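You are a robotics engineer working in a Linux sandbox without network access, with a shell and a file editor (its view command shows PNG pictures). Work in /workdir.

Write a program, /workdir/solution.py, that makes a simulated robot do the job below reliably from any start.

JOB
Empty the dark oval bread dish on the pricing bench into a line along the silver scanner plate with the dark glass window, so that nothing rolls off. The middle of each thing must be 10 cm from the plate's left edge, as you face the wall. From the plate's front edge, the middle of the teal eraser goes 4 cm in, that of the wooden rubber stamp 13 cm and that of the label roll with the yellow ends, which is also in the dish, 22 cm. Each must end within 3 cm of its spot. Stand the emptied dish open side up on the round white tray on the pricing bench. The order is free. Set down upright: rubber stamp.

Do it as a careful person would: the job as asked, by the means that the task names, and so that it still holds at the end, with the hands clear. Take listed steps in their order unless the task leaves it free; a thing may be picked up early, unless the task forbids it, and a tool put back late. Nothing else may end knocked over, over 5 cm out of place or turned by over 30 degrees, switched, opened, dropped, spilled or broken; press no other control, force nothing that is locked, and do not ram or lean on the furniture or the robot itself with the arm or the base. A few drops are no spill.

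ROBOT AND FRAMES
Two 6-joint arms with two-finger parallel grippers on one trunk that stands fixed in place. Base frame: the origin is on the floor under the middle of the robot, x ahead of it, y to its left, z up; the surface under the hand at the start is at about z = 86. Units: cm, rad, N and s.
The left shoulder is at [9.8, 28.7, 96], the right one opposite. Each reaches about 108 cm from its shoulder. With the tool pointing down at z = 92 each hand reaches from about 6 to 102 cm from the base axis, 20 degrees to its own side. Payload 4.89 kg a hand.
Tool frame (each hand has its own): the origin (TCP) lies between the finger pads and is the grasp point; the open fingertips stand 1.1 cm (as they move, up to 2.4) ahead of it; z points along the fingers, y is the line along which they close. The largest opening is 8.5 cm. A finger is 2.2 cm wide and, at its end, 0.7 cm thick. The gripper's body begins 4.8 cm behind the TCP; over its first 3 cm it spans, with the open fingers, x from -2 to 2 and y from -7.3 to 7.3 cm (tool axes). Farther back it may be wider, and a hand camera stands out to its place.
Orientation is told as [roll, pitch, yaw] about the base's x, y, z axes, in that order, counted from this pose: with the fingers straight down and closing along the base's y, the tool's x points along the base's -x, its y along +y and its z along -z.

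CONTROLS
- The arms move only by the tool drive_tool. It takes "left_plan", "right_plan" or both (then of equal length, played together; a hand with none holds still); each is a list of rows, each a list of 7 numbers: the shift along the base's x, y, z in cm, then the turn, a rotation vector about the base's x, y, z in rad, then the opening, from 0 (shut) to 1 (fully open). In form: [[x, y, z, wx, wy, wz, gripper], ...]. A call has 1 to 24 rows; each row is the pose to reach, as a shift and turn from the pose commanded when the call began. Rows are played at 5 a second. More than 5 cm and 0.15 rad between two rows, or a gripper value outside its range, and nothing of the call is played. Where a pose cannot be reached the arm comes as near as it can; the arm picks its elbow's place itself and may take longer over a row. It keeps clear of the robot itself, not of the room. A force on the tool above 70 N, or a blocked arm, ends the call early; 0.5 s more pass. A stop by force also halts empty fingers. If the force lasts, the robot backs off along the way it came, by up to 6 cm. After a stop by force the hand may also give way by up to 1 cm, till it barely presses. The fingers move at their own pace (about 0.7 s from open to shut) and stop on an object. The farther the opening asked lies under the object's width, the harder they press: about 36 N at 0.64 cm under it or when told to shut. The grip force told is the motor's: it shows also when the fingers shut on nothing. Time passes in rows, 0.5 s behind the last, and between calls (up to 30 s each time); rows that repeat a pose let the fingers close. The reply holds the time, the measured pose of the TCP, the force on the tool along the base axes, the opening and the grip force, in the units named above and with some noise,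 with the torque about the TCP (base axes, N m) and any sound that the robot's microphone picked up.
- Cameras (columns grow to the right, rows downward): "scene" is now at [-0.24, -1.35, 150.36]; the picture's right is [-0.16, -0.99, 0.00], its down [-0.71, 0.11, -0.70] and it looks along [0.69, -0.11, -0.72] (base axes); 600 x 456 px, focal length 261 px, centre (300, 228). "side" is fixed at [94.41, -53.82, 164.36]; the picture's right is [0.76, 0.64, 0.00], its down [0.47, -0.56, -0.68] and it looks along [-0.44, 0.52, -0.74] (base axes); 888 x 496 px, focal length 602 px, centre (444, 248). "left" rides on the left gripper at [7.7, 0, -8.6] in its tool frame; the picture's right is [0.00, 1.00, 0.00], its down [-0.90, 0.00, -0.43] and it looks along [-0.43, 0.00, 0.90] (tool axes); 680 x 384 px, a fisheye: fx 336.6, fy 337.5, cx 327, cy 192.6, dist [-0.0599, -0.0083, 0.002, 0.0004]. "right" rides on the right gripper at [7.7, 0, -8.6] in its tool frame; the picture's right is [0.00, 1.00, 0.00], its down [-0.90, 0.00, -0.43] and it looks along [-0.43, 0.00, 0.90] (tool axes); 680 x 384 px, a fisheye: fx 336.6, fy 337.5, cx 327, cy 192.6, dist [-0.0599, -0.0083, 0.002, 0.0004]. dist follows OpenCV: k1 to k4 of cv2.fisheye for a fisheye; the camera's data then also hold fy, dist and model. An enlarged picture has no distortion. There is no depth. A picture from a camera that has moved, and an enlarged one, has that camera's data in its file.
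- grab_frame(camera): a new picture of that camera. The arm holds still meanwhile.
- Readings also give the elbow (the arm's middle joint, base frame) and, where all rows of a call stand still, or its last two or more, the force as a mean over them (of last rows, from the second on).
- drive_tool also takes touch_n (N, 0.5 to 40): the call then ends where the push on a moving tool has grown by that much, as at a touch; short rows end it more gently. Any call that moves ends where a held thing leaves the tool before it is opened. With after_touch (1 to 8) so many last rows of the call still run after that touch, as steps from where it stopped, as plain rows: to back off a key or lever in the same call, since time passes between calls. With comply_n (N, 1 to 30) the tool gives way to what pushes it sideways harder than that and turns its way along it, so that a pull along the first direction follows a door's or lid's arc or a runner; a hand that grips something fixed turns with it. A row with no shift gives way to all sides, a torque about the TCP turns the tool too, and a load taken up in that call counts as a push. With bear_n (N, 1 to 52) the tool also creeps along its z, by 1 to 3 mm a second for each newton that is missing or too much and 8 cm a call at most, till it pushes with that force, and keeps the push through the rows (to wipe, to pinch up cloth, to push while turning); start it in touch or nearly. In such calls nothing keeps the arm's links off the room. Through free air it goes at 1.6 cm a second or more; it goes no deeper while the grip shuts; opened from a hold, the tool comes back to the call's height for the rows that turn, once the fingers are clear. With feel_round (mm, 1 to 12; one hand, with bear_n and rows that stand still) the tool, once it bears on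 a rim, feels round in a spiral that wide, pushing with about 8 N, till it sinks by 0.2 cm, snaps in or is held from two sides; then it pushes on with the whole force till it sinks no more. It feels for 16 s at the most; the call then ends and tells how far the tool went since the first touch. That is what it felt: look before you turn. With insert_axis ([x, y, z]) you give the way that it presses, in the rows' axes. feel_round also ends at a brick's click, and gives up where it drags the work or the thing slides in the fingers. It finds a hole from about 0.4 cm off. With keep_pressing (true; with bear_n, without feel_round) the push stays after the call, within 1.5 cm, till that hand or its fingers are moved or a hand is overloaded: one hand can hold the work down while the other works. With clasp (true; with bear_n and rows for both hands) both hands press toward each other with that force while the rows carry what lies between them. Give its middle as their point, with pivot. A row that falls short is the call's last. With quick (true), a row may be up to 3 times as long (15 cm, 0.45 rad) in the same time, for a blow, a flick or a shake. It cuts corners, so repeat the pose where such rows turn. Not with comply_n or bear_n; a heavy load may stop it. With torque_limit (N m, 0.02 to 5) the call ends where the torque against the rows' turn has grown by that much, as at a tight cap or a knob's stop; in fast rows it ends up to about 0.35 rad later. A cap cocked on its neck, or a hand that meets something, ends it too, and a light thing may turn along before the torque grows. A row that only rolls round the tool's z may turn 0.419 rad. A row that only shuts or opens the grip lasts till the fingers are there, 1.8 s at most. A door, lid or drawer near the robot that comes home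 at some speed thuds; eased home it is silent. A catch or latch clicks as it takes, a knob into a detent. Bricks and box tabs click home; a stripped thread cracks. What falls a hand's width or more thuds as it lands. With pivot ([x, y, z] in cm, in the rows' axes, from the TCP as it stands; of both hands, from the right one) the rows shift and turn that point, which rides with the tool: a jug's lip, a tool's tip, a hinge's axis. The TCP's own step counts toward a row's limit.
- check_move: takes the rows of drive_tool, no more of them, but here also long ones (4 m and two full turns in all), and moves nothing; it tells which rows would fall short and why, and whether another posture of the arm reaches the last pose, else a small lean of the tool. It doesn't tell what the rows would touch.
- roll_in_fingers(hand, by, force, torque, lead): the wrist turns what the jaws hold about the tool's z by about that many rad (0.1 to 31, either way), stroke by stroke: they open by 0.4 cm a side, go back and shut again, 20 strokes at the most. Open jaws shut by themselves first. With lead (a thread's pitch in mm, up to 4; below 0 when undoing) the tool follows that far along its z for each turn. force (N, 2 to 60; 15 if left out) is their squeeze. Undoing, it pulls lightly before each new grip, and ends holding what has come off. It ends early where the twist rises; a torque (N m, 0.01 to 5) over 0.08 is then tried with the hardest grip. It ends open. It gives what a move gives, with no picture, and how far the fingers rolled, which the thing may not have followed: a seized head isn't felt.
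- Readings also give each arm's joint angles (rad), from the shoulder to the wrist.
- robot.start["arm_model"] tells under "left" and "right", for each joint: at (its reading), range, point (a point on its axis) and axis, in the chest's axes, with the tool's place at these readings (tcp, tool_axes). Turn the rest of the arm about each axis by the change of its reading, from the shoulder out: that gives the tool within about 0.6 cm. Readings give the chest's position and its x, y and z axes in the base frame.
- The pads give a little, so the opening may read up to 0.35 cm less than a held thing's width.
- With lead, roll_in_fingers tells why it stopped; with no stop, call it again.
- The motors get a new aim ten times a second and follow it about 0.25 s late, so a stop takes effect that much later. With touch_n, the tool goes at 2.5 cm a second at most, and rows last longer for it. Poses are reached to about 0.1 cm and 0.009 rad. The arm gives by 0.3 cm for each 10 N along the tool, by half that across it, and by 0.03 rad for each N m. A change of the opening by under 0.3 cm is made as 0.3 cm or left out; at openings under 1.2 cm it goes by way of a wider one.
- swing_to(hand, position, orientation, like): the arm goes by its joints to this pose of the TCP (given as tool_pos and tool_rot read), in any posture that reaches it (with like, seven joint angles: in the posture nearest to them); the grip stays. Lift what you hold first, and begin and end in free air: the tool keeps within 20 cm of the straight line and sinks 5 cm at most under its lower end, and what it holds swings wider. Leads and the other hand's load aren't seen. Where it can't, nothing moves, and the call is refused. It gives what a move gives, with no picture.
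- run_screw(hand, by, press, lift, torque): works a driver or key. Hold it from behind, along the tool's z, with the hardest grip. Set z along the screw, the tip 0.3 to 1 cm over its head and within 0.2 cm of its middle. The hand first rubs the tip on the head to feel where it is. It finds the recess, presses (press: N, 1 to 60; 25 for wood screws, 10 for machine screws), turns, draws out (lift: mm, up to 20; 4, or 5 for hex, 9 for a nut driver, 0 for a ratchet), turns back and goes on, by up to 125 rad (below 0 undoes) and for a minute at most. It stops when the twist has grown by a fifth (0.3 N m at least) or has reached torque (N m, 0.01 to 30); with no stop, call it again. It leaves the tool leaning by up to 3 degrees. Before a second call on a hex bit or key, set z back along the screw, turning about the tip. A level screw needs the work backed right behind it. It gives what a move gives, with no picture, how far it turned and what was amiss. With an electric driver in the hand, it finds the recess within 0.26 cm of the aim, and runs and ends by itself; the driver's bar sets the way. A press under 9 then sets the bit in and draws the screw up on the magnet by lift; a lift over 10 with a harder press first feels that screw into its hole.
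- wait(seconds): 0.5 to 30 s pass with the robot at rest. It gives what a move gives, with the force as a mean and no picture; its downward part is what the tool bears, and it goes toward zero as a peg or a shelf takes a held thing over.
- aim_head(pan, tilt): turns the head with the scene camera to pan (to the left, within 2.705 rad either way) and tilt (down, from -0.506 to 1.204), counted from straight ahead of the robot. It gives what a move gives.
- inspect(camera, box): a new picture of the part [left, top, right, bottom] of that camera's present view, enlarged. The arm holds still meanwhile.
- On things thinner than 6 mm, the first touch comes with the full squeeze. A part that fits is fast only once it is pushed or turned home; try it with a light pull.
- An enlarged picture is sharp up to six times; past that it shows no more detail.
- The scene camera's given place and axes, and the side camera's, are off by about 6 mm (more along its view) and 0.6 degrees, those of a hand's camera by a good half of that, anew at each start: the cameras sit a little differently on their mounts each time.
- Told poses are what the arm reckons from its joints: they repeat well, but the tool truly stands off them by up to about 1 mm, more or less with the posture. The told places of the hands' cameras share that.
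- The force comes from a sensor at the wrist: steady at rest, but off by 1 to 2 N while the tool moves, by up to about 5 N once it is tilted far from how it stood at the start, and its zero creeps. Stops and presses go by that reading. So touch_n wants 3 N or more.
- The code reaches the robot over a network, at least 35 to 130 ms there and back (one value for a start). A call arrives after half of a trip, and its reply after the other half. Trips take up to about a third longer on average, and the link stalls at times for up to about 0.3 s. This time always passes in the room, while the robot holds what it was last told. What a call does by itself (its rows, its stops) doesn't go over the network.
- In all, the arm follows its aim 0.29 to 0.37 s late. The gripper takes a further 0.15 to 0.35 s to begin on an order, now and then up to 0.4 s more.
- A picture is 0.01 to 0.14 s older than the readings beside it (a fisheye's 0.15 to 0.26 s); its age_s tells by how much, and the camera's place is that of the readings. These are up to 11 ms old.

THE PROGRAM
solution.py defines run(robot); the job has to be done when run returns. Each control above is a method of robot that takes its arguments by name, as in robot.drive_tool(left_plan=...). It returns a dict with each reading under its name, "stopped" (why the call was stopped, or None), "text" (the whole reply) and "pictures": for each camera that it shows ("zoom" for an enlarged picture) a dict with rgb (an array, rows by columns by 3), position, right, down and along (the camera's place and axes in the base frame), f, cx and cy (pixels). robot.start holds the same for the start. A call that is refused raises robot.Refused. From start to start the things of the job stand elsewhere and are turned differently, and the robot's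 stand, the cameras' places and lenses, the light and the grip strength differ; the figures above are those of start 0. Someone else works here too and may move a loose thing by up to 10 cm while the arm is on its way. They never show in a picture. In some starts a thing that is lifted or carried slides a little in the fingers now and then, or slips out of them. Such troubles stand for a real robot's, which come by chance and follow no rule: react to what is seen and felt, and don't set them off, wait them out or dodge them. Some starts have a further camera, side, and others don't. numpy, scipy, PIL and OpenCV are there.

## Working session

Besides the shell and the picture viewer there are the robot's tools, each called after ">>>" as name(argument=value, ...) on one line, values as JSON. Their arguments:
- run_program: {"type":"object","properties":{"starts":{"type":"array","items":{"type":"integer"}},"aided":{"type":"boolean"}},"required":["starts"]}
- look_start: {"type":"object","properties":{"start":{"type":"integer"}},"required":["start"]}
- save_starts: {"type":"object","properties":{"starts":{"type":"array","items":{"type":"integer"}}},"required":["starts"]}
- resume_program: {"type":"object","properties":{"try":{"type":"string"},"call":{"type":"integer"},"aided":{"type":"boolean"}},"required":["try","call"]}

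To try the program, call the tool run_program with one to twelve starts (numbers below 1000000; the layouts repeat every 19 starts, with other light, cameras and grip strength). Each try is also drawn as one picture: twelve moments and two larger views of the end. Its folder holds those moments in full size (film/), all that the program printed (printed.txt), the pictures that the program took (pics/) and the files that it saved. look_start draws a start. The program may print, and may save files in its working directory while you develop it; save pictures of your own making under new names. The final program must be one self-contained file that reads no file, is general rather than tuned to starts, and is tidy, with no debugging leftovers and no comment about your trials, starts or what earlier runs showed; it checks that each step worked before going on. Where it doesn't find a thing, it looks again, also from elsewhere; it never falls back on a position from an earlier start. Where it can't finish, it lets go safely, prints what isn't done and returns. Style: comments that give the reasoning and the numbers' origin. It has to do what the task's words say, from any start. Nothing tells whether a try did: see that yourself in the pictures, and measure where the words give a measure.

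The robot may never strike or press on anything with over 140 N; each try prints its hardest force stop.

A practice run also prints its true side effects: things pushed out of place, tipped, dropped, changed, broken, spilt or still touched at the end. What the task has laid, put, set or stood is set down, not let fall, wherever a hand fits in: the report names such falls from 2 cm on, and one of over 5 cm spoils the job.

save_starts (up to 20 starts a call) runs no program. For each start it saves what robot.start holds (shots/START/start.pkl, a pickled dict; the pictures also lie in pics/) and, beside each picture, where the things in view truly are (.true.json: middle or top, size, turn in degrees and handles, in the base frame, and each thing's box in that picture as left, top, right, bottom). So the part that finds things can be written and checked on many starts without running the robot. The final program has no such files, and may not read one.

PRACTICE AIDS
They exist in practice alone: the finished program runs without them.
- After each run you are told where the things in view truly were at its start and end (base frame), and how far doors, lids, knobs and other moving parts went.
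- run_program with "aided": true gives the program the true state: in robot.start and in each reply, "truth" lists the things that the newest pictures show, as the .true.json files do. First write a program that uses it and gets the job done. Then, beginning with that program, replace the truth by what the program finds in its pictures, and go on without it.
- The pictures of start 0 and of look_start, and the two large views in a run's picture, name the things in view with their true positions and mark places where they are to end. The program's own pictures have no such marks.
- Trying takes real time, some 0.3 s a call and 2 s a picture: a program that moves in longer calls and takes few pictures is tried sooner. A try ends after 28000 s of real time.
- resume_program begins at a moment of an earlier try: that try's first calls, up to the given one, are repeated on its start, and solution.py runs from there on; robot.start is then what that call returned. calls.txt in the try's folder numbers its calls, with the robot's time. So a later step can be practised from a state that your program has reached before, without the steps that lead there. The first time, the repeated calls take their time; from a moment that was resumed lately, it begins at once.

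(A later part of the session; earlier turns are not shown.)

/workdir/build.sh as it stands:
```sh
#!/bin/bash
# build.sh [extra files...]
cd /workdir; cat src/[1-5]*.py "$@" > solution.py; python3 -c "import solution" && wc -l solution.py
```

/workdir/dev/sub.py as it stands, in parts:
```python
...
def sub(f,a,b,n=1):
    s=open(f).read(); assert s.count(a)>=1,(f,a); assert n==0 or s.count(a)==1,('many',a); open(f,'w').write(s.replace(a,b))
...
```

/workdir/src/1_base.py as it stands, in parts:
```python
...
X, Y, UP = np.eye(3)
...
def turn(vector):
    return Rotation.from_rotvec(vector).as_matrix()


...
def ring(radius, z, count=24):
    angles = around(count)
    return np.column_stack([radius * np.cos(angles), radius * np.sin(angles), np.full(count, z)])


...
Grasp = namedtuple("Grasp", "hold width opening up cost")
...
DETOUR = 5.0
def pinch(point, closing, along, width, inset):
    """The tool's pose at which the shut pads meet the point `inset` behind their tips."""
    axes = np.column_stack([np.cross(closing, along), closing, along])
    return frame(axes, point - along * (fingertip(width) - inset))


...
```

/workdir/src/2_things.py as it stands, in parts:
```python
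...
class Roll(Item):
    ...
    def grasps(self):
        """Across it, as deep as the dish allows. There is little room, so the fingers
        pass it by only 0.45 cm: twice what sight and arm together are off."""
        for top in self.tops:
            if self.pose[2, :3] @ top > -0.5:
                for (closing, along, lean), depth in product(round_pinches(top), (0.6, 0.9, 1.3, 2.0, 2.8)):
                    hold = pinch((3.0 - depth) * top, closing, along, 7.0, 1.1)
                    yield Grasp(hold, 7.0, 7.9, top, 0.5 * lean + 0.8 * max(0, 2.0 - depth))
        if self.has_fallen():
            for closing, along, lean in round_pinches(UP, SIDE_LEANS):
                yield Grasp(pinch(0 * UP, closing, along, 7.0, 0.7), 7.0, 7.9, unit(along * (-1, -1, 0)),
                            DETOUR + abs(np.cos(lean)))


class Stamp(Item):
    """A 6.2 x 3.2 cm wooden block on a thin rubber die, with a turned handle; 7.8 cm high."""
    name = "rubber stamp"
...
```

```bash
cd /workdir && head -c 29000 src/5_job.py
```

```text
# ---------------------------------------------------------------- planning

def way_out(poses):
    """The direction nearest to upward in which open fingers slide off what is between them."""
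    closing = poses[..., :3, 1]
    return unit(UP - closing * closing[..., 2:])


class Bench:
    """What is known to stand where, and the moves that keep clear of it."""

    # Things travel this far over whatever is under them: 2 cm for sliding and swinging
    # in the fingers, and 1 cm for the corners that the lagging arm cuts.
    HEADROOM = 3.0
    # The dish needs this much more: its wall can slide the pads' whole length and still be held.
    DROOP = 2.5

    def __init__(self):
        self.plate, self.dish, self.tray = Plate(), Dish(), Tray()
        # The farthest spot first, so that no hand works over what is already set down.
        self.items = [Roll(), Stamp(), Eraser()]

    def level(self, pose, but=None):
        """The height of what a thing at this place stands on."""
        return BENCH + sum(thing.floor for thing in (self.plate, self.tray, self.dish)
                           if thing is not but and thing.carries((inv(thing.pose) @ pose)[:3, 3]))

    def in_dish(self, item):
        return self.dish.carries((inv(self.dish.pose) @ item.pose)[:3, 3])

    def goal(self, thing):
        if thing is self.dish:
            return frame(self.plate.pose[:3, :3], self.tray.pose[:3, 3] + self.tray.floor * UP)
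        return self.plate.spot(thing)

    def is_placed(self, thing):
        """Standing, and within 1.8 cm: that leaves the task's 3 cm ample room for errors of
        sight, and keeps the dish's foot on the tray's flat floor."""
        return apart(thing.pose, self.goal(thing)) < 1.8 and thing.tilt() < 0.2

    def clearance(self, points, but=None):
        """The least gap of each set of points. From 8 cm behind the plate on, the bench is
        kept for the apparatus and the wall."""
        gaps = [thing.gap(points) for thing in (self.dish, self.tray, *self.items)
                if thing is not but and thing.pose is not None]
        gaps.append(self.plate.half[0] + 8 - apply(inv(self.plate.pose), points)[..., 0])
        return np.min(gaps, axis=(0, -1))

    def wrist_cost(self, arm, poses):
        """Wrist joints are up to 6 cm in radius, and best stay over all low things (10 cm)."""
        height = arm.posture(poses)[3][..., 2].min(axis=-1) - 6 - BENCH
        return np.where(height > 4, 0.4 * np.maximum(10 - height, 0), np.inf)

    def reach_cost(self, arm, poses):
        """Of working at these poses and backing out of them, with a tool at most 1 rad off vertical."""
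        lean = np.arccos(np.clip(-poses[..., 2, 2], -1, 1))
        return (np.maximum(arm.strain(poses), arm.strain(shifted(poses, 9 * way_out(poses))))
                + self.wrist_cost(arm, poses) + np.where(lean < 1.0, 0.5 * lean ** 2, np.inf))

    def best_set_down(self, arm, thing, grasp, coming_from, goal):
        """Cost and tool pose of the best yaw to set the thing on its goal in."""
        yaws = around(24)
        upright = abs(grasp.up[2]) > 0.5
        ahead = X if upright else UP
        axes = turn(yaws[:, None] * UP) @ [ahead, np.cross(grasp.up, ahead), grasp.up]
        standing = goal @ frame(axes, -np.min(thing.skin @ grasp.up) * UP)
        poses = standing @ grasp.hold
        hand = apply(poses, gripper_points(min(grasp.opening + 0.6, FULL_OPENING)))
        room = np.minimum(self.clearance(hand, but=thing), self.clearance(apply(standing, thing.skin), but=thing) + 1)
        swing = norm(turn_vector(poses[:, :3, :3] @ coming_from[:3, :3].T), axis=1)
        # Square to the plate looks tidy. A thing that is only laid down gets its top to the front
        # right, from where a hand can lean in to stand it up without passing over the line.
        askew = np.abs(np.sin(2 * yaws)) * (not isinstance(thing, Roll)) if upright else 8 - 8 * np.cos(yaws + 2.1)
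        costs = self.reach_cost(arm, poses) + 0.4 * np.maximum(2 - room, 0) ** 2 + 0.3 * swing + 0.3 * askew
        costs[(room < 0.2) | (hand[..., 2].min(axis=1) < goal[2, 3] + 0.1)] = np.inf
        return costs.min(), poses[costs.argmin()]

    def best_grasp(self, arm, thing, goal, failed):
        """Cost and grasp that are best for taking and setting down together.
        `failed`: tool orientations that did not work on this thing."""
        grasps = list(thing.grasps())
        poses = thing.pose @ np.array([grasp.hold for grasp in grasps])
        costs = self.reach_cost(arm, poses) + [grasp.cost for grasp in grasps]
        for axes in failed:
            costs += 1.0 * (norm(turn_vector(poses[:, :3, :3] @ axes.T), axis=1) < 0.3)
        floor = self.level(thing.pose, but=thing)
        sizes = np.array([(grasp.width, grasp.opening) for grasp in grasps])
        for width, opening in np.unique(sizes, axis=0):
            chosen = np.flatnonzero(np.all(sizes == (width, opening), axis=1) & np.isfinite(costs))
            opened, shut = (apply(poses[chosen], gripper_points(size)) for size in (opening, width))
            coming = [opened + back * way_out(poses[chosen])[:, None] for back in (0, 2.0, 4.5)]
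            # Open fingers must pass an item too; only the dish's wall has one reach under it.
            room = np.min([self.clearance(points, but=None if isinstance(thing, Item) else thing) for points in coming]
                          + [self.clearance(shut, but=thing)], axis=0)
            # The models are good to about 0.2 cm: a gap short by that much is at worst a brush.
            possible = (room > -0.2) & (shut[..., 2].min(axis=1) > floor + 0.1)
            costs[chosen] += np.where(possible, 8 * np.maximum(0.45 - room, 0) ** 2 + 0.5 * np.maximum(1 - room, 0), np.inf)
        best = np.inf, None
        for k in np.argsort(costs):
            if costs[k] >= best[0]:
                break
            total = costs[k] + self.best_set_down(arm, thing, grasps[k], poses[k], goal)[0]
            if total < best[0]:
                best = total, grasps[k]
        return best

    def route(self, arm, start, goal, body, headroom, but=None):
        """Poses from start to goal that keep `body` (points in the tool frame) clear of all things:
        each is raised as far as it or any within a row's length must be, and the climbs are evened out."""
        way = arm.between(start, goal)
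        points = apply(way, body)
        lowest = points[..., 2].min(axis=1)
        rise = np.maximum(BENCH + headroom - lowest, 0)
        # Nothing in the job is over 9 cm high.
        for height in np.arange(0, BENCH + 9 + headroom - lowest.min(), 0.5):
            blocked = self.clearance(points + height * UP, but) < headroom - 0.3
            rise[blocked] = np.maximum(rise[blocked], height + 0.5)
        index = np.arange(len(way))
        needed = np.where(rise > 0, way[:, 2, 3] + rise, 0) - 0.8 * np.maximum(np.abs(index - index[:, None]) - 4, 0)
        way[:, 2, 3] = np.maximum(way[:, 2, 3], needed.max(axis=1))
        return [*way, goal]


# ---------------------------------------------------------------- the job

# Tool (yaw, pitch) for looking at a place: from the right, above and the left, which spans
# some 50 degrees; the same with other glare; and, for a hidden thing, lower down and all round.
CLOSE_LOOK = ((1.1, -0.1), (0.0, 0.35), (-1.1, -0.1))
OTHER_LOOK = ((1.5, 0.1), (0.0, 0.0), (-1.5, 0.1))
ROUND_LOOK = ((2.4, -0.35), (1.6, -0.35), (0.8, -0.35), (0.0, -0.35), (-0.8, -0.35), (-1.6, -0.35), (-2.4, -0.35))
# Head (pan, tilt): the bench's middle, then either side.
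HEAD_LOOKS = ((0.0, 0.8), (0.45, 0.8), (-0.45, 0.8))
# An outline counts as seen with this share on edges; on a bare bench it gets about a fifth.
SEEN = 0.6


class Job:
    def __init__(self, robot):
        self.link = Link(robot)
        self.arms = [Arm(self.link, "left"), Arm(self.link, "right")]
        self.bench = Bench()
        self.things = [*self.bench.items, self.bench.dish]
        self.done = set()
        self.dropped = set()
        self.failed = {thing: [] for thing in self.things}
        self.glance_error = None

    # ---- moving an empty hand

    def travel(self, arm, goal):
        """Take the empty hand to a pose over the things; the other arm makes room first."""
        for other in self.arms:
            if other is not arm:
                self.park(other)
        return self.glide(arm, goal)

    def glide(self, arm, goal):
        arm.move(*self.bench.route(arm, arm.pose, goal, gripper_points(FULL_OPENING), 2.5))
        return arm.is_at(goal)

    def park(self, arm):
        """In front of its own shoulder and 30 cm up, a hand hides nothing and hinders nothing."""
        rest = frame(FINGERS_DOWN, [arm.base[0] + 36, arm.base[1] + 4 * arm.side, BENCH + 32])
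        if not arm.is_at(rest, within=3):
            arm.move(shifted(arm.pose, max(BENCH + 18 - arm.pose[2, 3], 0) * UP), rest)

    def nearest_arm(self, point):
        """The nearer arm; one whose camera is calibrated counts as 25 cm nearer."""
        return min(self.arms, key=lambda arm: norm((point - arm.base)[:2]) - 25 * arm.calibrated)

    # ---- looking

    def survey(self, arm, point, looks=CLOSE_LOOK, distance=29.0):
        """Pictures of a place from several sides, beginning with the side that the hand is nearest to."""
        arm.asked = FULL_OPENING
        poses = [arm.viewpoint(point, yaw, pitch, distance) for yaw, pitch in looks]
        poses = [pose for pose in poses if pose is not None
                 and self.bench.clearance(apply(pose, gripper_points(FULL_OPENING))) > 2]
        twists = [abs(arm.posture(pose)[2] - arm.posture(arm.pose)[2]) for pose in poses]
        views = []
        for pose in poses[::-1] if poses and twists[-1] < twists[0] else poses:
            self.travel(arm, pose)
            views.append(arm.view())
        return views

    def overviews(self, field=0.85):
        """Pictures of the whole bench: from the head with the arms aside, then from the hands, high up."""
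        for arm in self.arms:
            self.park(arm)
        for pan, tilt in HEAD_LOOKS:
            yield self.link.head_view(pan, tilt, field)
        for arm in self.arms:
            arm.asked = FULL_OPENING
            for ahead, aside in ((36, 25), (60, 25), (60, 5), (36, 5)):
                arm.move(frame(turn(0.2 * Y) @ FINGERS_DOWN, [arm.base[0] + ahead, arm.side * aside, BENCH + 30]))
                yield arm.view(wide=True)
            self.park(arm)

    def find_roughly(self, things):
        """Give the large things a pose good to about 3 cm, wherever they stand in reach."""
        missing = list(things)
        for view in self.overviews():
            for thing in list(missing):
                pose, share = search_outline(view, thing, view.on_level(view.centre, BENCH), 55)
                if share > SEEN:
                    thing.pose = pose
                    missing.remove(thing)
            if not missing:
                return
        raise Stuck("cannot find the " + " or the ".join(thing.name for thing in missing))

    def measure_outline(self, arm, views, thing):
        """Update a large thing's pose from a survey; it may have been moved by 10 cm.
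        A hand's first survey also calibrates its camera: errors of the mount turn with the hand."""
        if len(views) < 2:
            return False
        bench, fits = self.bench, []
        if thing is bench.tray:
            views = [view.without([apply(bench.dish.pose, bench.dish.skin)], border=8) for view in views]
        guesses = [thing.pose] + [search_outline(view, thing, thing.pose[:3, 3], 14)[0] for view in views]
        for guess in guesses:
            guess = nudged(guess, np.append(np.zeros(3), -tilt_vector(guess[:3, 2])))
            guess[2, 3] = bench.level(guess, but=thing) if thing is bench.dish else BENCH
            fits.append(fit_outline(views, thing, guess, calibrate=not arm.calibrated))
        if thing is bench.dish and ranked(fits)[0][0] < 0.85:
            # It may be perched on something, such as the tray's rim.
            for guess, lean in product(guesses, ring(0.2, 0.0, 4)):
                share, pose, mount = fit_outline(views, thing, nudged(guess, np.append(1.5 * UP, lean)), FREE, reach=2.5)
                fits.append((share - 0.1, pose, mount))
        share, pose, mount = ranked(fits)[0]
        if share > SEEN:
            thing.pose = pose
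            arm.mount, arm.calibrated = mount, arm.calibrated or (len(views) > 2 and thing.tilt() < 0.01)
        return share > SEEN

    def locate_large(self, *things, arm=None):
        """Measure large things closely; one that stands on another is seen in the same pictures."""
        middle = None
        for thing in things:
            for looks in (CLOSE_LOOK, CLOSE_LOOK, OTHER_LOOK):
                if middle is None or apart(thing.pose, middle) > 6:
                    middle, chosen = thing.pose, arm or self.nearest_arm(thing.pose[:3, 3])
                    views = self.survey(chosen, middle[:3, 3] + 3 * UP, looks, distance=31.0)
                if self.measure_outline(chosen, [view.remounted(chosen.mount) for view in views], thing):
                    break
                self.find_roughly([thing])
                middle = None
            else:
                raise Stuck(f"cannot measure the {thing.name}")

    def look_for_items(self, point, looks=CLOSE_LOOK):
        """Survey a place, and update the dish and all items seen there. Returns those items."""
        arm = self.nearest_arm(point)
        point = np.array([point[0], point[1], BENCH + 3.5])
        views = self.survey(arm, point, looks)
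        if apart(self.bench.dish.pose, frame(np.eye(3), point)) < 16:
            self.measure_outline(arm, views, self.bench.dish)
        views = [view.remounted(arm.mount) for view in views]
        for view in views:
            view.mark_rim(self.bench.dish)
        seen = []
        for item in self.bench.items:
            pose = search_item(views, item, point, 17, self.bench.level)
            if pose is not None:
                item.pose = pose
                seen.append(item)
        return seen

    def leads(self, item):
        """Places where the item may be: where it last was, then wherever its colour shows."""
        last = (self.bench.dish if item.pose is None else item).pose[:3, 3].copy()
        yield last
        visited = []
        for view in self.overviews(field=0.55):
            places = view.blobs(view.mask(item, view.on_level(view.centre, BENCH)))
            for place in sorted(places, key=lambda place: norm(place - last))[:2]:
                if self.bench.clearance(place[None] + 15 * UP) > 0 and all(norm(place - old) > 6 for old in visited):
                    visited.append(place)
                    yield place

    def locate_item(self, item):
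        for place in self.leads(item):
            for looks in (CLOSE_LOOK, ROUND_LOOK):
                if item in self.look_for_items(place, looks):
                    # Seen far off the pictures' middle, it is measured again from its own place.
                    if norm((item.pose[:3, 3] - place)[:2]) < 7 or item in self.look_for_items(item.pose[:3, 3], looks):
                        return True
        return False

    def check_tray(self):
        """A glance from the head, in case the tray has been moved. Only the change since the last
        glance is used, so the head camera's own error drops out."""
        tray = self.bench.tray
        pose, share = search_outline(self.link.head_view(), tray, tray.pose[:3, 3], 20)
        if share > SEEN:
            if self.glance_error is None:
                self.glance_error = (pose - tray.pose)[:3, 3] * (apart(pose, tray.pose) < 4)
            pose = shifted(pose, -self.glance_error)
            if apart(pose, tray.pose) > 1.0:
                tray.pose = pose

    def still_there(self, arm, thing):
        """Whether a picture from where the hand is shows the thing at its known place."""
        view = arm.view(wide=isinstance(thing, Outlined))
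        if isinstance(thing, Item):
            view.mark_rim(self.bench.dish)
            pose = track_item(view, thing, thing.pose, LEVEL)
            return pose is not None and apart(pose, thing.pose) < 0.35
        if thing is self.bench.tray:
            view = view.without([apply(self.bench.dish.pose, self.bench.dish.skin)], border=15)
        share, pose, _ = fit_outline([view], thing, thing.pose)
        return share > SEEN and apart(pose, thing.pose) < 0.6

    # ---- handling

    def take(self, arm, thing, grasp):
        """Come over the thing, make sure that it is still there, go down by feel and shut the fingers."""
        pose = thing.pose @ grasp.hold
        lowest = apply(pose, gripper_points(grasp.opening))[:, 2].min()
        over = shifted(pose, way_out(pose) * max(BENCH + 10.5 - lowest, 4) / way_out(pose)[2])
        arm.asked = grasp.opening
        if not (self.travel(arm, over) and arm.reaches(pose)):
            self.failed[thing].append(pose[:3, :3])
            return False
        if not self.still_there(arm, thing):
            return False
        arm.move(pose, touch_n=5.0)
        if arm.is_at(pose, within=0.5):
            arm.grip(0.0)
            if arm.holds(grasp.width):
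                return True
            arm.grip(grasp.opening)
        self.failed[thing].append(pose[:3, :3])
        arm.move(over)
        return False

    def lift(self, arm, thing, grasp):
        """Straight up, till the thing hangs clear over the rim that it has to pass."""
        bench = self.bench
        rim = foot = apply(arm.pose @ inv(grasp.hold), thing.skin)[:, 2].min()
        if thing is bench.dish:
            rim = bench.tray.top() + bench.DROOP
        elif bench.in_dish(thing):
            rim = bench.dish.top()
        arm.move(shifted(arm.pose, (rim - foot + bench.HEADROOM) * UP))

    def carry(self, arm, thing, grasp):
        """Bring the lifted thing over its goal. False if the way was cut short."""
        bench = self.bench
        pose = bench.best_set_down(arm, thing, grasp, arm.pose, bench.goal(thing))[1]
        # The dish stays above the tray's rim, for the tray may have been moved meanwhile.
        over = shifted(pose, (bench.HEADROOM + (thing is bench.dish) * (bench.tray.top() - BENCH + bench.DROOP)) * UP)
        body = np.vstack([gripper_points(grasp.width), apply(inv(grasp.hold), thing.skin)])
        # The route's last pose but one keeps its headroom; the rest is gone by feel.
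        return not arm.move(*bench.route(arm, arm.pose, over, body, bench.HEADROOM, but=thing)[:-1])

    def grasp_as_seen(self, arm, thing, grasp):
        """The grasp as it is now, for the thing may have slid or swung between the pads, and whether it
        was seen to sit well. One picture tells this only roughly, so changes under 0.5 cm and 0.12 rad,
        which do no harm, are ignored."""
        thing.pose = arm.pose @ inv(grasp.hold)
        if not arm.holds(grasp.width):
            raise Slipped
        play = play_in_fingers(arm.pose, thing.pose)
        if isinstance(thing, Item):
            pose = track_item(arm.view(), thing, thing.pose, play)
        else:
            share, pose, _ = fit_outline([arm.view(wide=True)], thing, thing.pose, play, reach=2.0)
            pose = pose if share > SEEN else None
        if pose is None or is_near(pose, thing.pose, 0.5, 0.12):
            return grasp, pose is not None
        seen = grasp._replace(hold=inv(pose) @ arm.pose)
        cost = self.bench.best_set_down(arm, thing, seen, arm.pose, self.bench.goal(thing))[0]
        return seen if np.isfinite(cost) else grasp, is_near(pose, thing.pose, 2.0, 0.2)

    def lower(self, arm, pose):
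        """Down by feel, to at most 0.6 cm past where the thing should meet its support. The force
        reading wanders while the tool moves, so a stop that comes early is tried again, a little harder."""
        for touch in (3.5, 4.5, 6.0):
            if not arm.move(shifted(pose, -0.6 * UP), touch_n=touch) or arm.pose[2, 3] < pose[2, 3] + 0.6:
                break

    def release(self, arm, opening):
        arm.grip(min(opening + 0.6, FULL_OPENING))
        arm.move(shifted(arm.pose, 9 * way_out(arm.pose)))

    def set_down(self, arm, thing, grasp):
        """Lift the held thing, carry it to its goal and stand it there."""
        bench, taken = self.bench, arm.pose
        self.lift(arm, thing, grasp)
        lifted = arm.pose
        grasp, sits_well = self.grasp_as_seen(arm, thing, grasp)
        if thing is bench.dish and not sits_well and len(self.failed[thing]) < 3:
            print("The dish hangs by its very rim; putting it back for a new grip.")
            self.failed[thing].append(taken[:3, :3])
            pose = taken
        else:
            for tries_left in (2, 1, 0):
                there = self.carry(arm, thing, grasp)
                grasp, _ = self.grasp_as_seen(arm, thing, grasp)
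                if there and (thing is not bench.dish or not tries_left or self.still_there(arm, bench.tray)):
                    break
                if there:
                    # The dish hides most of the tray, so it is taken aside for the head to look.
                    arm.move(lifted)
                    self.check_tray()
            else:
                raise Stuck(f"the way of the {thing.name} is blocked")
            pose = bench.best_set_down(arm, thing, grasp, arm.pose, bench.goal(thing))[1]
            over = shifted(pose, max(arm.pose[2, 3] - pose[2, 3], 1.0) * UP)
            if not arm.is_at(over):
                arm.move(over)
        self.lower(arm, pose)
        thing.pose = arm.pose @ inv(grasp.hold)
        if not arm.holds(grasp.width):
            raise Slipped

    def transfer(self, thing):
        """One try at moving a thing from where it was just seen to its goal."""
        self.check_tray()
        goal = self.bench.goal(thing)
        # An arm whose camera is not yet calibrated would have to look again first.
        cost, grasp, arm = min(((*self.bench.best_grasp(arm, thing, goal, self.failed[thing]), arm) for arm in self.arms),
                               key=lambda plan: plan[0] + 0.5 * (not plan[2].calibrated))
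        if grasp is None:
            raise Stuck(f"no way to grasp the {thing.name} and stand it on its place")
        if not arm.calibrated:
            self.locate_large(self.bench.dish, arm=arm)
        if not self.take(arm, thing, grasp):
            print(f"The {thing.name} was not where it had been seen, or was not caught; looking again.")
            return
        try:
            self.set_down(arm, thing, grasp)
            self.dropped.discard(thing)
            self.release(arm, grasp.opening)
        except Slipped:
            print(f"The {thing.name} slipped; looking for it.")
            self.dropped.add(thing)
            self.let_go(arm)

    def let_go(self, arm):
        """Free a hand safely: whatever is still in it is first lowered till it rests."""
        width = arm.reading("grip_width")
        if arm.asked == 0 and width > 0.15:
            arm.move(shifted(arm.pose, (BENCH + 2.8 - arm.pose[2, 3]) * UP), touch_n=3.5)
            self.release(arm, width + 1.0)
        elif arm.pose[2, 3] < BENCH + 14:
            arm.move(shifted(arm.pose, (BENCH + 14 - arm.pose[2, 3]) * UP))

    def put_in_place(self, thing):
        """Look, and move the thing if it is not standing on its goal, until it is seen to be."""
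        self.done.discard(thing)
        for tries_left in range(7, -1, -1):
            if thing is self.bench.dish:
                self.locate_large(thing, self.bench.tray)
                self.glance_error = None
            elif not self.locate_item(thing):
                raise Stuck(f"cannot find the {thing.name}")
            # One that fell onto its spot is still taken up and set down properly.
            if self.bench.is_placed(thing) and thing not in self.dropped:
                self.done.add(thing)
                return
            if tries_left:
                self.transfer(thing)
        raise Stuck(f"the {thing.name} would not stay on its place")

    def work(self):
        bench = self.bench
        self.find_roughly([bench.plate, bench.dish, bench.tray])
        self.locate_large(bench.plate)
        for _ in range(3):
            for thing in self.things:
                emptied = all(item.pose is not None and not bench.in_dish(item) for item in bench.items)
                if thing not in self.done and (emptied or thing is not bench.dish):
                    try:
                        self.put_in_place(thing)
                    except Stuck as reason:
                        print(f"Left for now: {reason}.")
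                        self.finish()
            # The line must still hold after all else has been moved.
            seen = self.look_for_items(bench.plate.pose[:3, 3])
            self.done -= {item for item in bench.items if item not in seen or not bench.is_placed(item)}
            if len(self.done) == len(self.things):
                return

    def finish(self):
        for arm in self.arms:
            self.let_go(arm)
            self.park(arm)


def run(robot):
    job = Job(robot)
    for step in (job.work, job.finish):
        try:
            step()
        except (Stuck, robot.Refused) as reason:
            print(f"Stopped: {reason}.")
    undone = [thing.name for thing in job.things if thing not in job.done]
    print("Not done: " + ", ".join(undone) + "." if undone else "Done: all four things were seen in their places.")
```

```bash
cd /workdir && cat dev/t5.py dev/drop.py dev/wrap.py dev/an.py dev/sub.py dev/troub.py; ls runs | tail -20; nproc
```

```text
from ol import *
from types import SimpleNamespace as NS
from collections import Counter
link=Link(NS(start=pickle.load(open('shots/1/start.pkl','rb')))); arms=[Arm(link,'left'),Arm(link,'right')]
def lying(it,up,yw,xy,level):
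    ahead=UP if abs(up[2])<.5 else X
    return frame(turn(yw*UP)@np.array([ahead,np.cross(up,ahead),up]),[*xy,level-np.min(it.skin@up)])
def plan(b,it): return min(((*b.best_grasp(a,it,b.goal(it),[]),a) for a in arms),key=lambda p:p[0])
def case(a):
    k,where,seed=a; rng=np.random.default_rng(seed); b=Bench(); px,py=rng.choice([76,81,86]),rng.choice([15,20,25])
    b.plate.pose=frame(np.eye(3),[px,py,86]); b.dish.pose=frame(turn(np.pi/2*UP),[px-32,py-3,86]); b.tray.pose=frame(np.eye(3),[48,-25,86])
    for o in b.items[:k]: o.pose=lying(o,UP,np.pi/2,b.goal(o)[:2,3],86.2)
    it=b.items[k]
    for _ in range(3000):
        xy=b.dish.pose[:2,3]+rng.uniform(-1,1,2)*(3,7) if where=='dish' else np.array([px,py])+rng.uniform((-22,-8),(10,8))
        it.pose=None; p=lying(it,Y*rng.choice([-1,1]),rng.uniform(-3.14,3.14),xy,86.4 if where=='dish' else 86.2)
        if b.clearance(apply(p,it.skin))>-.05 and all(norm(o.pose[:2,3]-xy)>5 for o in b.items[:k]): break
    it.pose=p; hist=[]
    for _ in range(3):
        c,g,arm=plan(b,it)
        if g is None: hist.append('NONE'); break
        if abs(g.up[2])>.5: hist.append('direct'); break
        hist.append('relay'); it.pose=b.best_set_down(arm,it,g,it.pose@g.hold,b.goal(it))[1]@inv(g.hold)
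    return it.name,where,'>'.join(hist),c,(px,p[:2,3]-(px,py),round(np.degrees(np.arctan2(p[1,2],p[0,2]))))
if __name__=='__main__':
    from multiprocessing import Pool
    with Pool(2) as P: res=P.map(case,[(k,w,s) for k in range(3) for w in('dish','out') for s in range(40)],4)
    for key,n in sorted(Counter(r[:3] for r in res).items()): print(key,n,np.round(max(r[3] for r in res if r[:3]==key),1))
    for r in [r for r in res if 'NONE' in r[2]][:14]: print(r[:3],r[4])

# ---- test only: let each thing fall once, at a random point of its carry
_rng=np.random.default_rng(int(_tm.time()*1000)%100000)
_DROP={n:1 for n in _N[:4]}
_oc=Job.carry
def _carry(s,arm,thing,*a,**k):
    if _DROP.get(thing.name,0)<=0: return _oc(s,arm,thing,*a,**k)
    _DROP[thing.name]-=1; od=s.link.do
    def do(c,**kw):
        del s.link.do
        key=arm.name+'_plan'; rows=kw[key]; r=int(_rng.integers(0,len(rows)-3)); rows=rows[:r+3]+[rows[r+2]]*2
        rows=[x[:6]+[1.0 if i>=r else x[6]] for i,x in enumerate(rows)]
        od(c,**{key:rows[:24]}); arm.grip(0.0); _say('PRINT injected drop',thing.name,r,len(kw[key])); return 'the held thing left the tool'
    s.link.do=do
    return _oc(s,arm,thing,*a,**k)
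Job.carry=_carry


# ======== dev wrapper ========
import pickle as _pk, time as _tm, traceback as _tb
np.set_printoptions(precision=2,suppress=True,linewidth=200)
_LOG=[]; _TXT=[]; _TRUE={}; _run=run; _NOW={}
_N=['label roll','rubber stamp','eraser','bread dish','round tray','scanner plate']
def _say(*a): _TXT.append(f"[{_NOW.get('time',0):6.1f} #{len(_LOG)}] "+' '.join(map(str,a)))
class _Spy:
    def __init__(s,r): s._r=r; s.start={k:v for k,v in r.start.items() if k!='truth'}; s.Refused=r.Refused; s._t(r.start)
    def _t(s,rep):
        for t in rep.get('truth') or []:
            if t['name'] in _N and not (t['name']=='label roll' and t['centre'][0]>99 and t['centre'][1]<0):
                o=_TRUE.get(t['name']); _TRUE[t['name']]=t
                if o and 'centre' in t and (norm(np.subtract(o['centre'],t['centre']))>.25 or abs(o['tilt']-t['tilt'])>3): _say('      TRUE',t['name'],o['centre'],'->',t['centre'],t['yaw'],t['tilt'])
    def __getattr__(s,n):
        def f(**k):
            rep=getattr(s._r,n)(**k)
            if 'time' in rep: _NOW.clear(); _NOW.update({a:b for a,b in rep.items() if a not in('truth','pictures')})
            pic=rep['pictures'].get('zoom')
            _LOG.append(dict(call=n,args=k,read=dict(_NOW),pic=pic,true=None,text=rep['text'])); s._t(rep); _LOG[-1]['true']=dict(_TRUE)
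            if n=='drive_tool':
                h='left' if 'left_plan' in k else 'right'
                ex=[l for l in rep['text'].split('\n') if not l.startswith(('time','left_','right_','left joints','right joints','chest','head','stopped'))]
                if rep['stopped'] or 'touch_n' in k or ex: _say('    drive',h,k.get('touch_n'),(rep['stopped'] or '')[:110],rep[h+'_tool_pos'],'F',rep[h+'_wrist_force'],'w',rep[h+'_grip_width'],ex or '')
            if n=='check_move' and 'fall short' in rep['text']: _say('    check',rep['text'])
            return {a:b for a,b in rep.items() if a!='truth'}
        return f
def _d(p,th=None):
    if p is None: return None
    s=f"{p[:3,3]} yaw {np.degrees(np.arctan2(p[1,0],p[0,0])):.0f} tilt {np.degrees(np.arccos(np.clip(p[2,2],-1,1))):.0f}"
    t=_TRUE.get(getattr(th,'name',None))
    if t:
        e=p[:3,3]+3.4*p[:3,2]*isinstance(th,Dish)-t.get('centre',t.get('top')); s+=f" ERR {e if isinstance(th,(Item,Dish)) else e[:2]} (true yaw {t['yaw']} tilt {t.get('tilt')})"
    return s
def _w(cls,name,post):
    o=getattr(cls,name)
    def f(s,*a,**k):
        t=_tm.process_time(); r=o(s,*a,**k); m=post(s,r,*a,**k)
        if m is not None: _say(name,m,f'({_tm.process_time()-t:.1f}s)')
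        return r
    setattr(cls,name,f)
_rpy=lambda p:Rotation.from_matrix(p[:3,:3]@FINGERS_DOWN).as_euler('xyz')
_w(Job,'find_roughly',lambda s,r,ths:''.join(f"\n         {t.name} {_d(t.pose,t)}" for t in ths))
_w(Job,'measure_outline',lambda s,r,arm,v,t:f"{r} {arm.name} {len(v)} {t.name} {_d(t.pose,t)} mount {arm.mount[:3,3]} {_sh()}")
_w(Job,'look_for_items',lambda s,r,*a,**k:''.join(f"\n         {t.name} {_d(t.pose,t)}" for t in r))
_w(Job,'still_there',lambda s,r,arm,t,*a:f"{t.name} {r}")
_w(Job,'take',lambda s,r,arm,t,g:f"{arm.name} {t.name} {r} w {arm.reading('grip_width')} gf {arm.reading('grasp_force')} F {arm.reading('wrist_force')} rot {arm.reading('tool_rot')}")
_w(Job,'grasp_as_seen',lambda s,r,arm,t,g:f"{t.name} "+f"{'same' if r[0] is g else 'NEW'} {int(r[1])} {_d(arm.pose@inv(r[0].hold),t)}"+f" w {arm.reading('grip_width')} rot {arm.reading('tool_rot')}")
_w(Job,'set_down',lambda s,r,arm,t,*a:f"{r} {_d(t.pose,t)}")
_w(Bench,'best_grasp',lambda s,r,arm,t,*a:f"{arm.name} {t.name} cost {r[0]:.2f} "+(f"own {r[1].cost:.2f} open {r[1].opening:.1f} rpy {_rpy(t.pose@r[1].hold)} at {r[1].hold[:3,3]}" if r[1] else ''))
def _v(s,r,*a,**k): _LOG[-1]['mount']=s.mount.copy(); _LOG[-1]['cal']=s.calibrated
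_w(Arm,'view',_v)
_ti=track_item
def track_item(view,item,pose,*a,**k):
    r=_ti(view,item,pose,*a,**k); _LOG[-1]['track']=(item.name,pose,a,k); _say('  track',item.name,_d(r,item),'' if r is None else f'shift {r[:3,3]-pose[:3,3]}'); return r
_fo=fit_outline
def fit_outline(views,th,pose,*a,**k):
    r=_fo(views,th,pose,*a,**k); import sys as _s
    if _s._getframe(1).f_code.co_name in('still_there','grasp_as_seen'): _say('  outline',th.name,f'{r[0]:.2f}',_d(r[1],th))
    elif len(views)>1: _SH.append(r[0])
    return r
_SH=[]
def _sh(): m=max(_SH+[0]); n=len(_SH); _SH.clear(); return f'share {m:.2f}/{n}'
_pr=print
def print(*a): _say('PRINT',*a); _pr(*a)
def _pre(robot): pass
def run(robot):
    try:
        spy=_Spy(robot); _pre(spy); _run(spy)
    except Exception: _say(_tb.format_exc()); _pr(_tb.format_exc()[-600:])
    finally:
        open('log.txt','w').write('\n'.join(_TXT)+'\n')
        for e in _LOG:
            if e['pic'] is not None: e['pic']=dict(e['pic'],rgb=None)
        _pk.dump(_LOG,open('log.pkl','wb'))
# anomalies in dev logs
import sys,re,glob,numpy as np
for n in sys.argv[1:]:
  a=n.split('_')
  for d in sorted(glob.glob(f'/workdir/runs/{int(a[0]):03d}_start'+(a[1] if len(a)>1 else '*')),key=lambda d:int(d.split('start')[1])):
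    print('==',d.split('/')[-1]); held=None; head=''; rel=0
    for l in open(d+'/log.txt'):
        l=l.rstrip(); show=False
        m=re.match(r'\[ *([\d.]+) #(\d+)\]',l)
        if m: head='#'+m[2]; k=int(m[2]); l=l[m.end():]
        l=re.sub(r' +',' ',l)
        if l.startswith(' take'):
            held=re.search(r'take \w+ (.*) (True|False)',l)[1]; rel=1e9; show='False' in l
        if l.startswith(' set_down'): rel=k+1; show='False' in l
        if 'TRUE' in l:
            show=not(held and held in l and k<=rel)
            if not show and k==rel:
                p,q=[np.array(eval(x)) for x in re.findall(r'\[.*?\]',l)[:2]]; show=np.linalg.norm(p-q)>.45
        if 'PRINT' in l and 'Done' not in l or 'Trace' in l or 'Error' in l or ' check' in l or ' False' in l or (l.startswith(' track') and 'None' in l) or 'sound' in l.lower(): show=True
        if l.startswith(' drive') and ('stopped' in l and ' 3.5 ' not in l or "['" in l): show=True
        e=re.search(r'ERR \[(.*?)\]',l)
        if e:
            v=np.linalg.norm([float(x) for x in e[1].split()]); show|=v>(2.5 if k<6 else .45)
            t=re.search(r'tilt (\d+) ERR.*tilt (\d+)',l)
            if t and 'eraser' not in l: show|=abs(min(int(t[1]),180-int(t[1]))-min(int(t[2]),180-int(t[2])))>5
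        if l.startswith(' best_grasp left') and (float(re.search(r'cost (\S+)',l)[1])>2.8): show=True
        if 'NEW' in l: show=True
        sh=re.search(r'(?:share|outline \D+) ([\d.]+)',l)
        if sh and float(sh[1])<.8: show=True
        if show: print('  ',head,l[:200].replace('the force on the tool changed by as much as was asked; the commanded pose now li',''))
B='/workdir/src/1_base.py'; T='/workdir/src/2_things.py'; S='/workdir/src/3_sight.py'; A='/workdir/src/4_arm.py'; J='/workdir/src/5_job.py'
def sub(f,a,b,n=1):
    s=open(f).read(); assert s.count(a)>=1,(f,a); assert n==0 or s.count(a)==1,('many',a); open(f,'w').write(s.replace(a,b))
def cut(f,a,z,b):
    "replace from the start of a up to (not including) z"
    s=open(f).read(); i=s.index(a); j=s.index(z,i+1) if z else len(s); open(f,'w').write(s[:i]+b+s[j:])
import pickle,sys,numpy as np
N={'r':'label roll','s':'rubber stamp','e':'eraser','d':'bread dish','t':'round tray'}
for f in sys.argv[1:]:
    D=pickle.load(open(f+'/data.pkl','rb')); print('==',f,'grip',max(d['gf'] for d in D))
    for a,b in zip(D,D[1:]):
        for k,n in N.items():
            ta,tb=a['T'][n],b['T'][n]; d=np.array(tb['centre'])-ta['centre']
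            held=b['tag'][0]==k and b['tag'][1:] in('lift','carry','carry2','set','low')
            if held:
                dd=np.linalg.norm(np.array(tb['centre'])-b['pos'])-np.linalg.norm(np.array(ta['centre'])-a['pos'])
                if abs(dd)>.22: print('  ',b['tag'],b['t'],n,'slid',round(dd,2),tb['centre'],'tool',b['pos'],'tilt',tb['tilt'],'w',b['w'],b['gf'])
            elif np.linalg.norm(d)>.45 or abs(ta['yaw']-tb['yaw'])>5: print('  ',b['tag'],b['t'],n,'moved',d.round(1),'yaw',ta['yaw'],tb['yaw'],'tilt',tb['tilt'])
        if b['stop'] and not b['tag'].endswith('set'): print('  ',b['tag'],b['stop'][:200])
        ex=[l for l in b['text'].split('\n') if not l.startswith(('time','left','right','chest','head','stopped'))]
        if ex: print('  ',b['tag'],ex)
008_start11
008_start12
008_start14
008_start2
008_start3
008_start9
009_start14
010_start13
010_start14
010_start15
010_start16
010_start17
010_start18
010_start2
010_start3
011_start4
011_start5
011_start6
011_start7
011_start8
2
```

```bash
cd /workdir && export OMP_NUM_THREADS=1 OPENBLAS_NUM_THREADS=1 && grep -n "6.0, 7.4" src/2_things.py; cd dev && python3 - <<'E'
from sub import *
sub(T,'''                            DETOUR + abs(np.cos(lean)))
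''','''                            DETOUR + abs(np.cos(lean)))
            # Lengthwise in the dish, only its ends are free.
            for side, closing, out in product(ring(1.0, 0.0), self.tops, (1.0, 2.2)):
                yield Grasp(pinch(out * side, closing, -side, 6.0, 1.1), 6.0, 7.4, side, DETOUR + 0.5 * out)
''')
E
cd .. && ./build.sh && PYTHONPATH=dev:. python3 dev/t5.py && ./build.sh dev/wrap.py
```

```text
1484 solution.pyTraceback (most recent call last):
  File "/workdir/dev/t5.py", line 1, in <module>
    from ol import *
  File "/workdir/dev/ol.py", line 3, in <module>
    exec(''.join(open(f).read() for f in sorted(glob.glob('/workdir/src/[1-5]*.py'))))
    ~~~~^^^^^^^^^^^^^^^^^^^^^^^^^^^^^^^^^^^^^^^^^^^^^^^^^^^^^^^^^^^^^^^^^^^^^^^^^^^^^^
  File "<string>", line 15, in <module>
ModuleNotFoundError: No module named 'cv2'
```

```bash
cd /workdir && export OMP_NUM_THREADS=1 OPENBLAS_NUM_THREADS=1 && echo "PP=$PYTHONPATH" && python3 dev/t5.py && ./build.sh dev/wrap.py
```

```text
('eraser', 'dish', 'direct') 2 5.0
('eraser', 'dish', 'relay>direct') 38 2.8
('eraser', 'out', 'direct') 35 6.3
('eraser', 'out', 'relay>direct') 5 2.6
('label roll', 'dish', 'NONE') 11 inf
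('label roll', 'dish', 'direct') 23 4.1
('label roll', 'dish', 'relay>direct') 6 2.0
('label roll', 'out', 'direct') 40 2.4
('rubber stamp', 'dish', 'relay>direct') 40 3.1
('rubber stamp', 'out', 'NONE') 1 inf
('rubber stamp', 'out', 'direct') 29 5.5
('rubber stamp', 'out', 'relay>direct') 10 4.6
('label roll', 'dish', 'NONE') (np.int64(86), array([-32.42,  -1.78]), 86)
('label roll', 'dish', 'NONE') (np.int64(86), array([-31.88,  -2.31]), -111)
('label roll', 'dish', 'NONE') (np.int64(81), array([-32.28,  -3.45]), -87)
('label roll', 'dish', 'NONE') (np.int64(86), array([-32.01,  -6.52]), 100)
('label roll', 'dish', 'NONE') (np.int64(86), array([-32.83,  -1.77]), -90)
('label roll', 'dish', 'NONE') (np.int64(86), array([-32.32,  -5.75]), -92)
('label roll', 'dish', 'NONE') (np.int64(86), array([-32.14,  -5.39]), -102)
('label roll', 'dish', 'NONE') (np.int64(81), array([-32.36,  -4.  ]), -74)
('label roll', 'dish', 'NONE') (np.int64(81), array([-31.75,  -1.64]), -80)
('label roll', 'dish', 'NONE') (np.int64(86), array([-31.95,  -6.06]), -102)
('label roll', 'dish', 'NONE') (np.int64(86), array([-32.11,  -2.09]), 106)
('rubber stamp', 'out', 'NONE') (np.int64(86), array([5.37, 4.98]), -152)
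1560 solution.py
```

```bash
cd /workdir && export OMP_NUM_THREADS=1 OPENBLAS_NUM_THREADS=1 && cd dev && python3 - <<'E'
from sub import *
sub(T,'''            for side, closing, out in product(ring(1.0, 0.0), self.tops, (1.0, 2.2)):
                yield Grasp(pinch(out * side, closing, -side, 6.0, 1.1), 6.0, 7.4, side, DETOUR + 0.5 * out)
''','''            for side, closing, lean in product(ring(1.0, 0.0), self.tops, (0.0, 0.5, -0.5)):
                yield Grasp(pinch(side, closing, -side, 6.0, 1.1), 6.0, 7.4, turn(lean * UP) @ side, DETOUR + 0.5)
''')
E
cd .. && python3 dev/t5.py && ./build.sh dev/wrap.py
```

```text
('eraser', 'dish', 'direct') 2 5.0
('eraser', 'dish', 'relay>direct') 38 2.8
('eraser', 'out', 'direct') 35 6.3
('eraser', 'out', 'relay>direct') 5 2.6
('label roll', 'dish', 'direct') 23 4.1
('label roll', 'dish', 'relay>direct') 17 2.3
('label roll', 'out', 'direct') 40 2.4
('rubber stamp', 'dish', 'relay>direct') 40 3.1
('rubber stamp', 'out', 'NONE') 1 inf
('rubber stamp', 'out', 'direct') 29 5.5
('rubber stamp', 'out', 'relay>direct') 10 4.6
('rubber stamp', 'out', 'NONE') (np.int64(86), array([5.37, 4.98]), -152)
1560 solution.py
```

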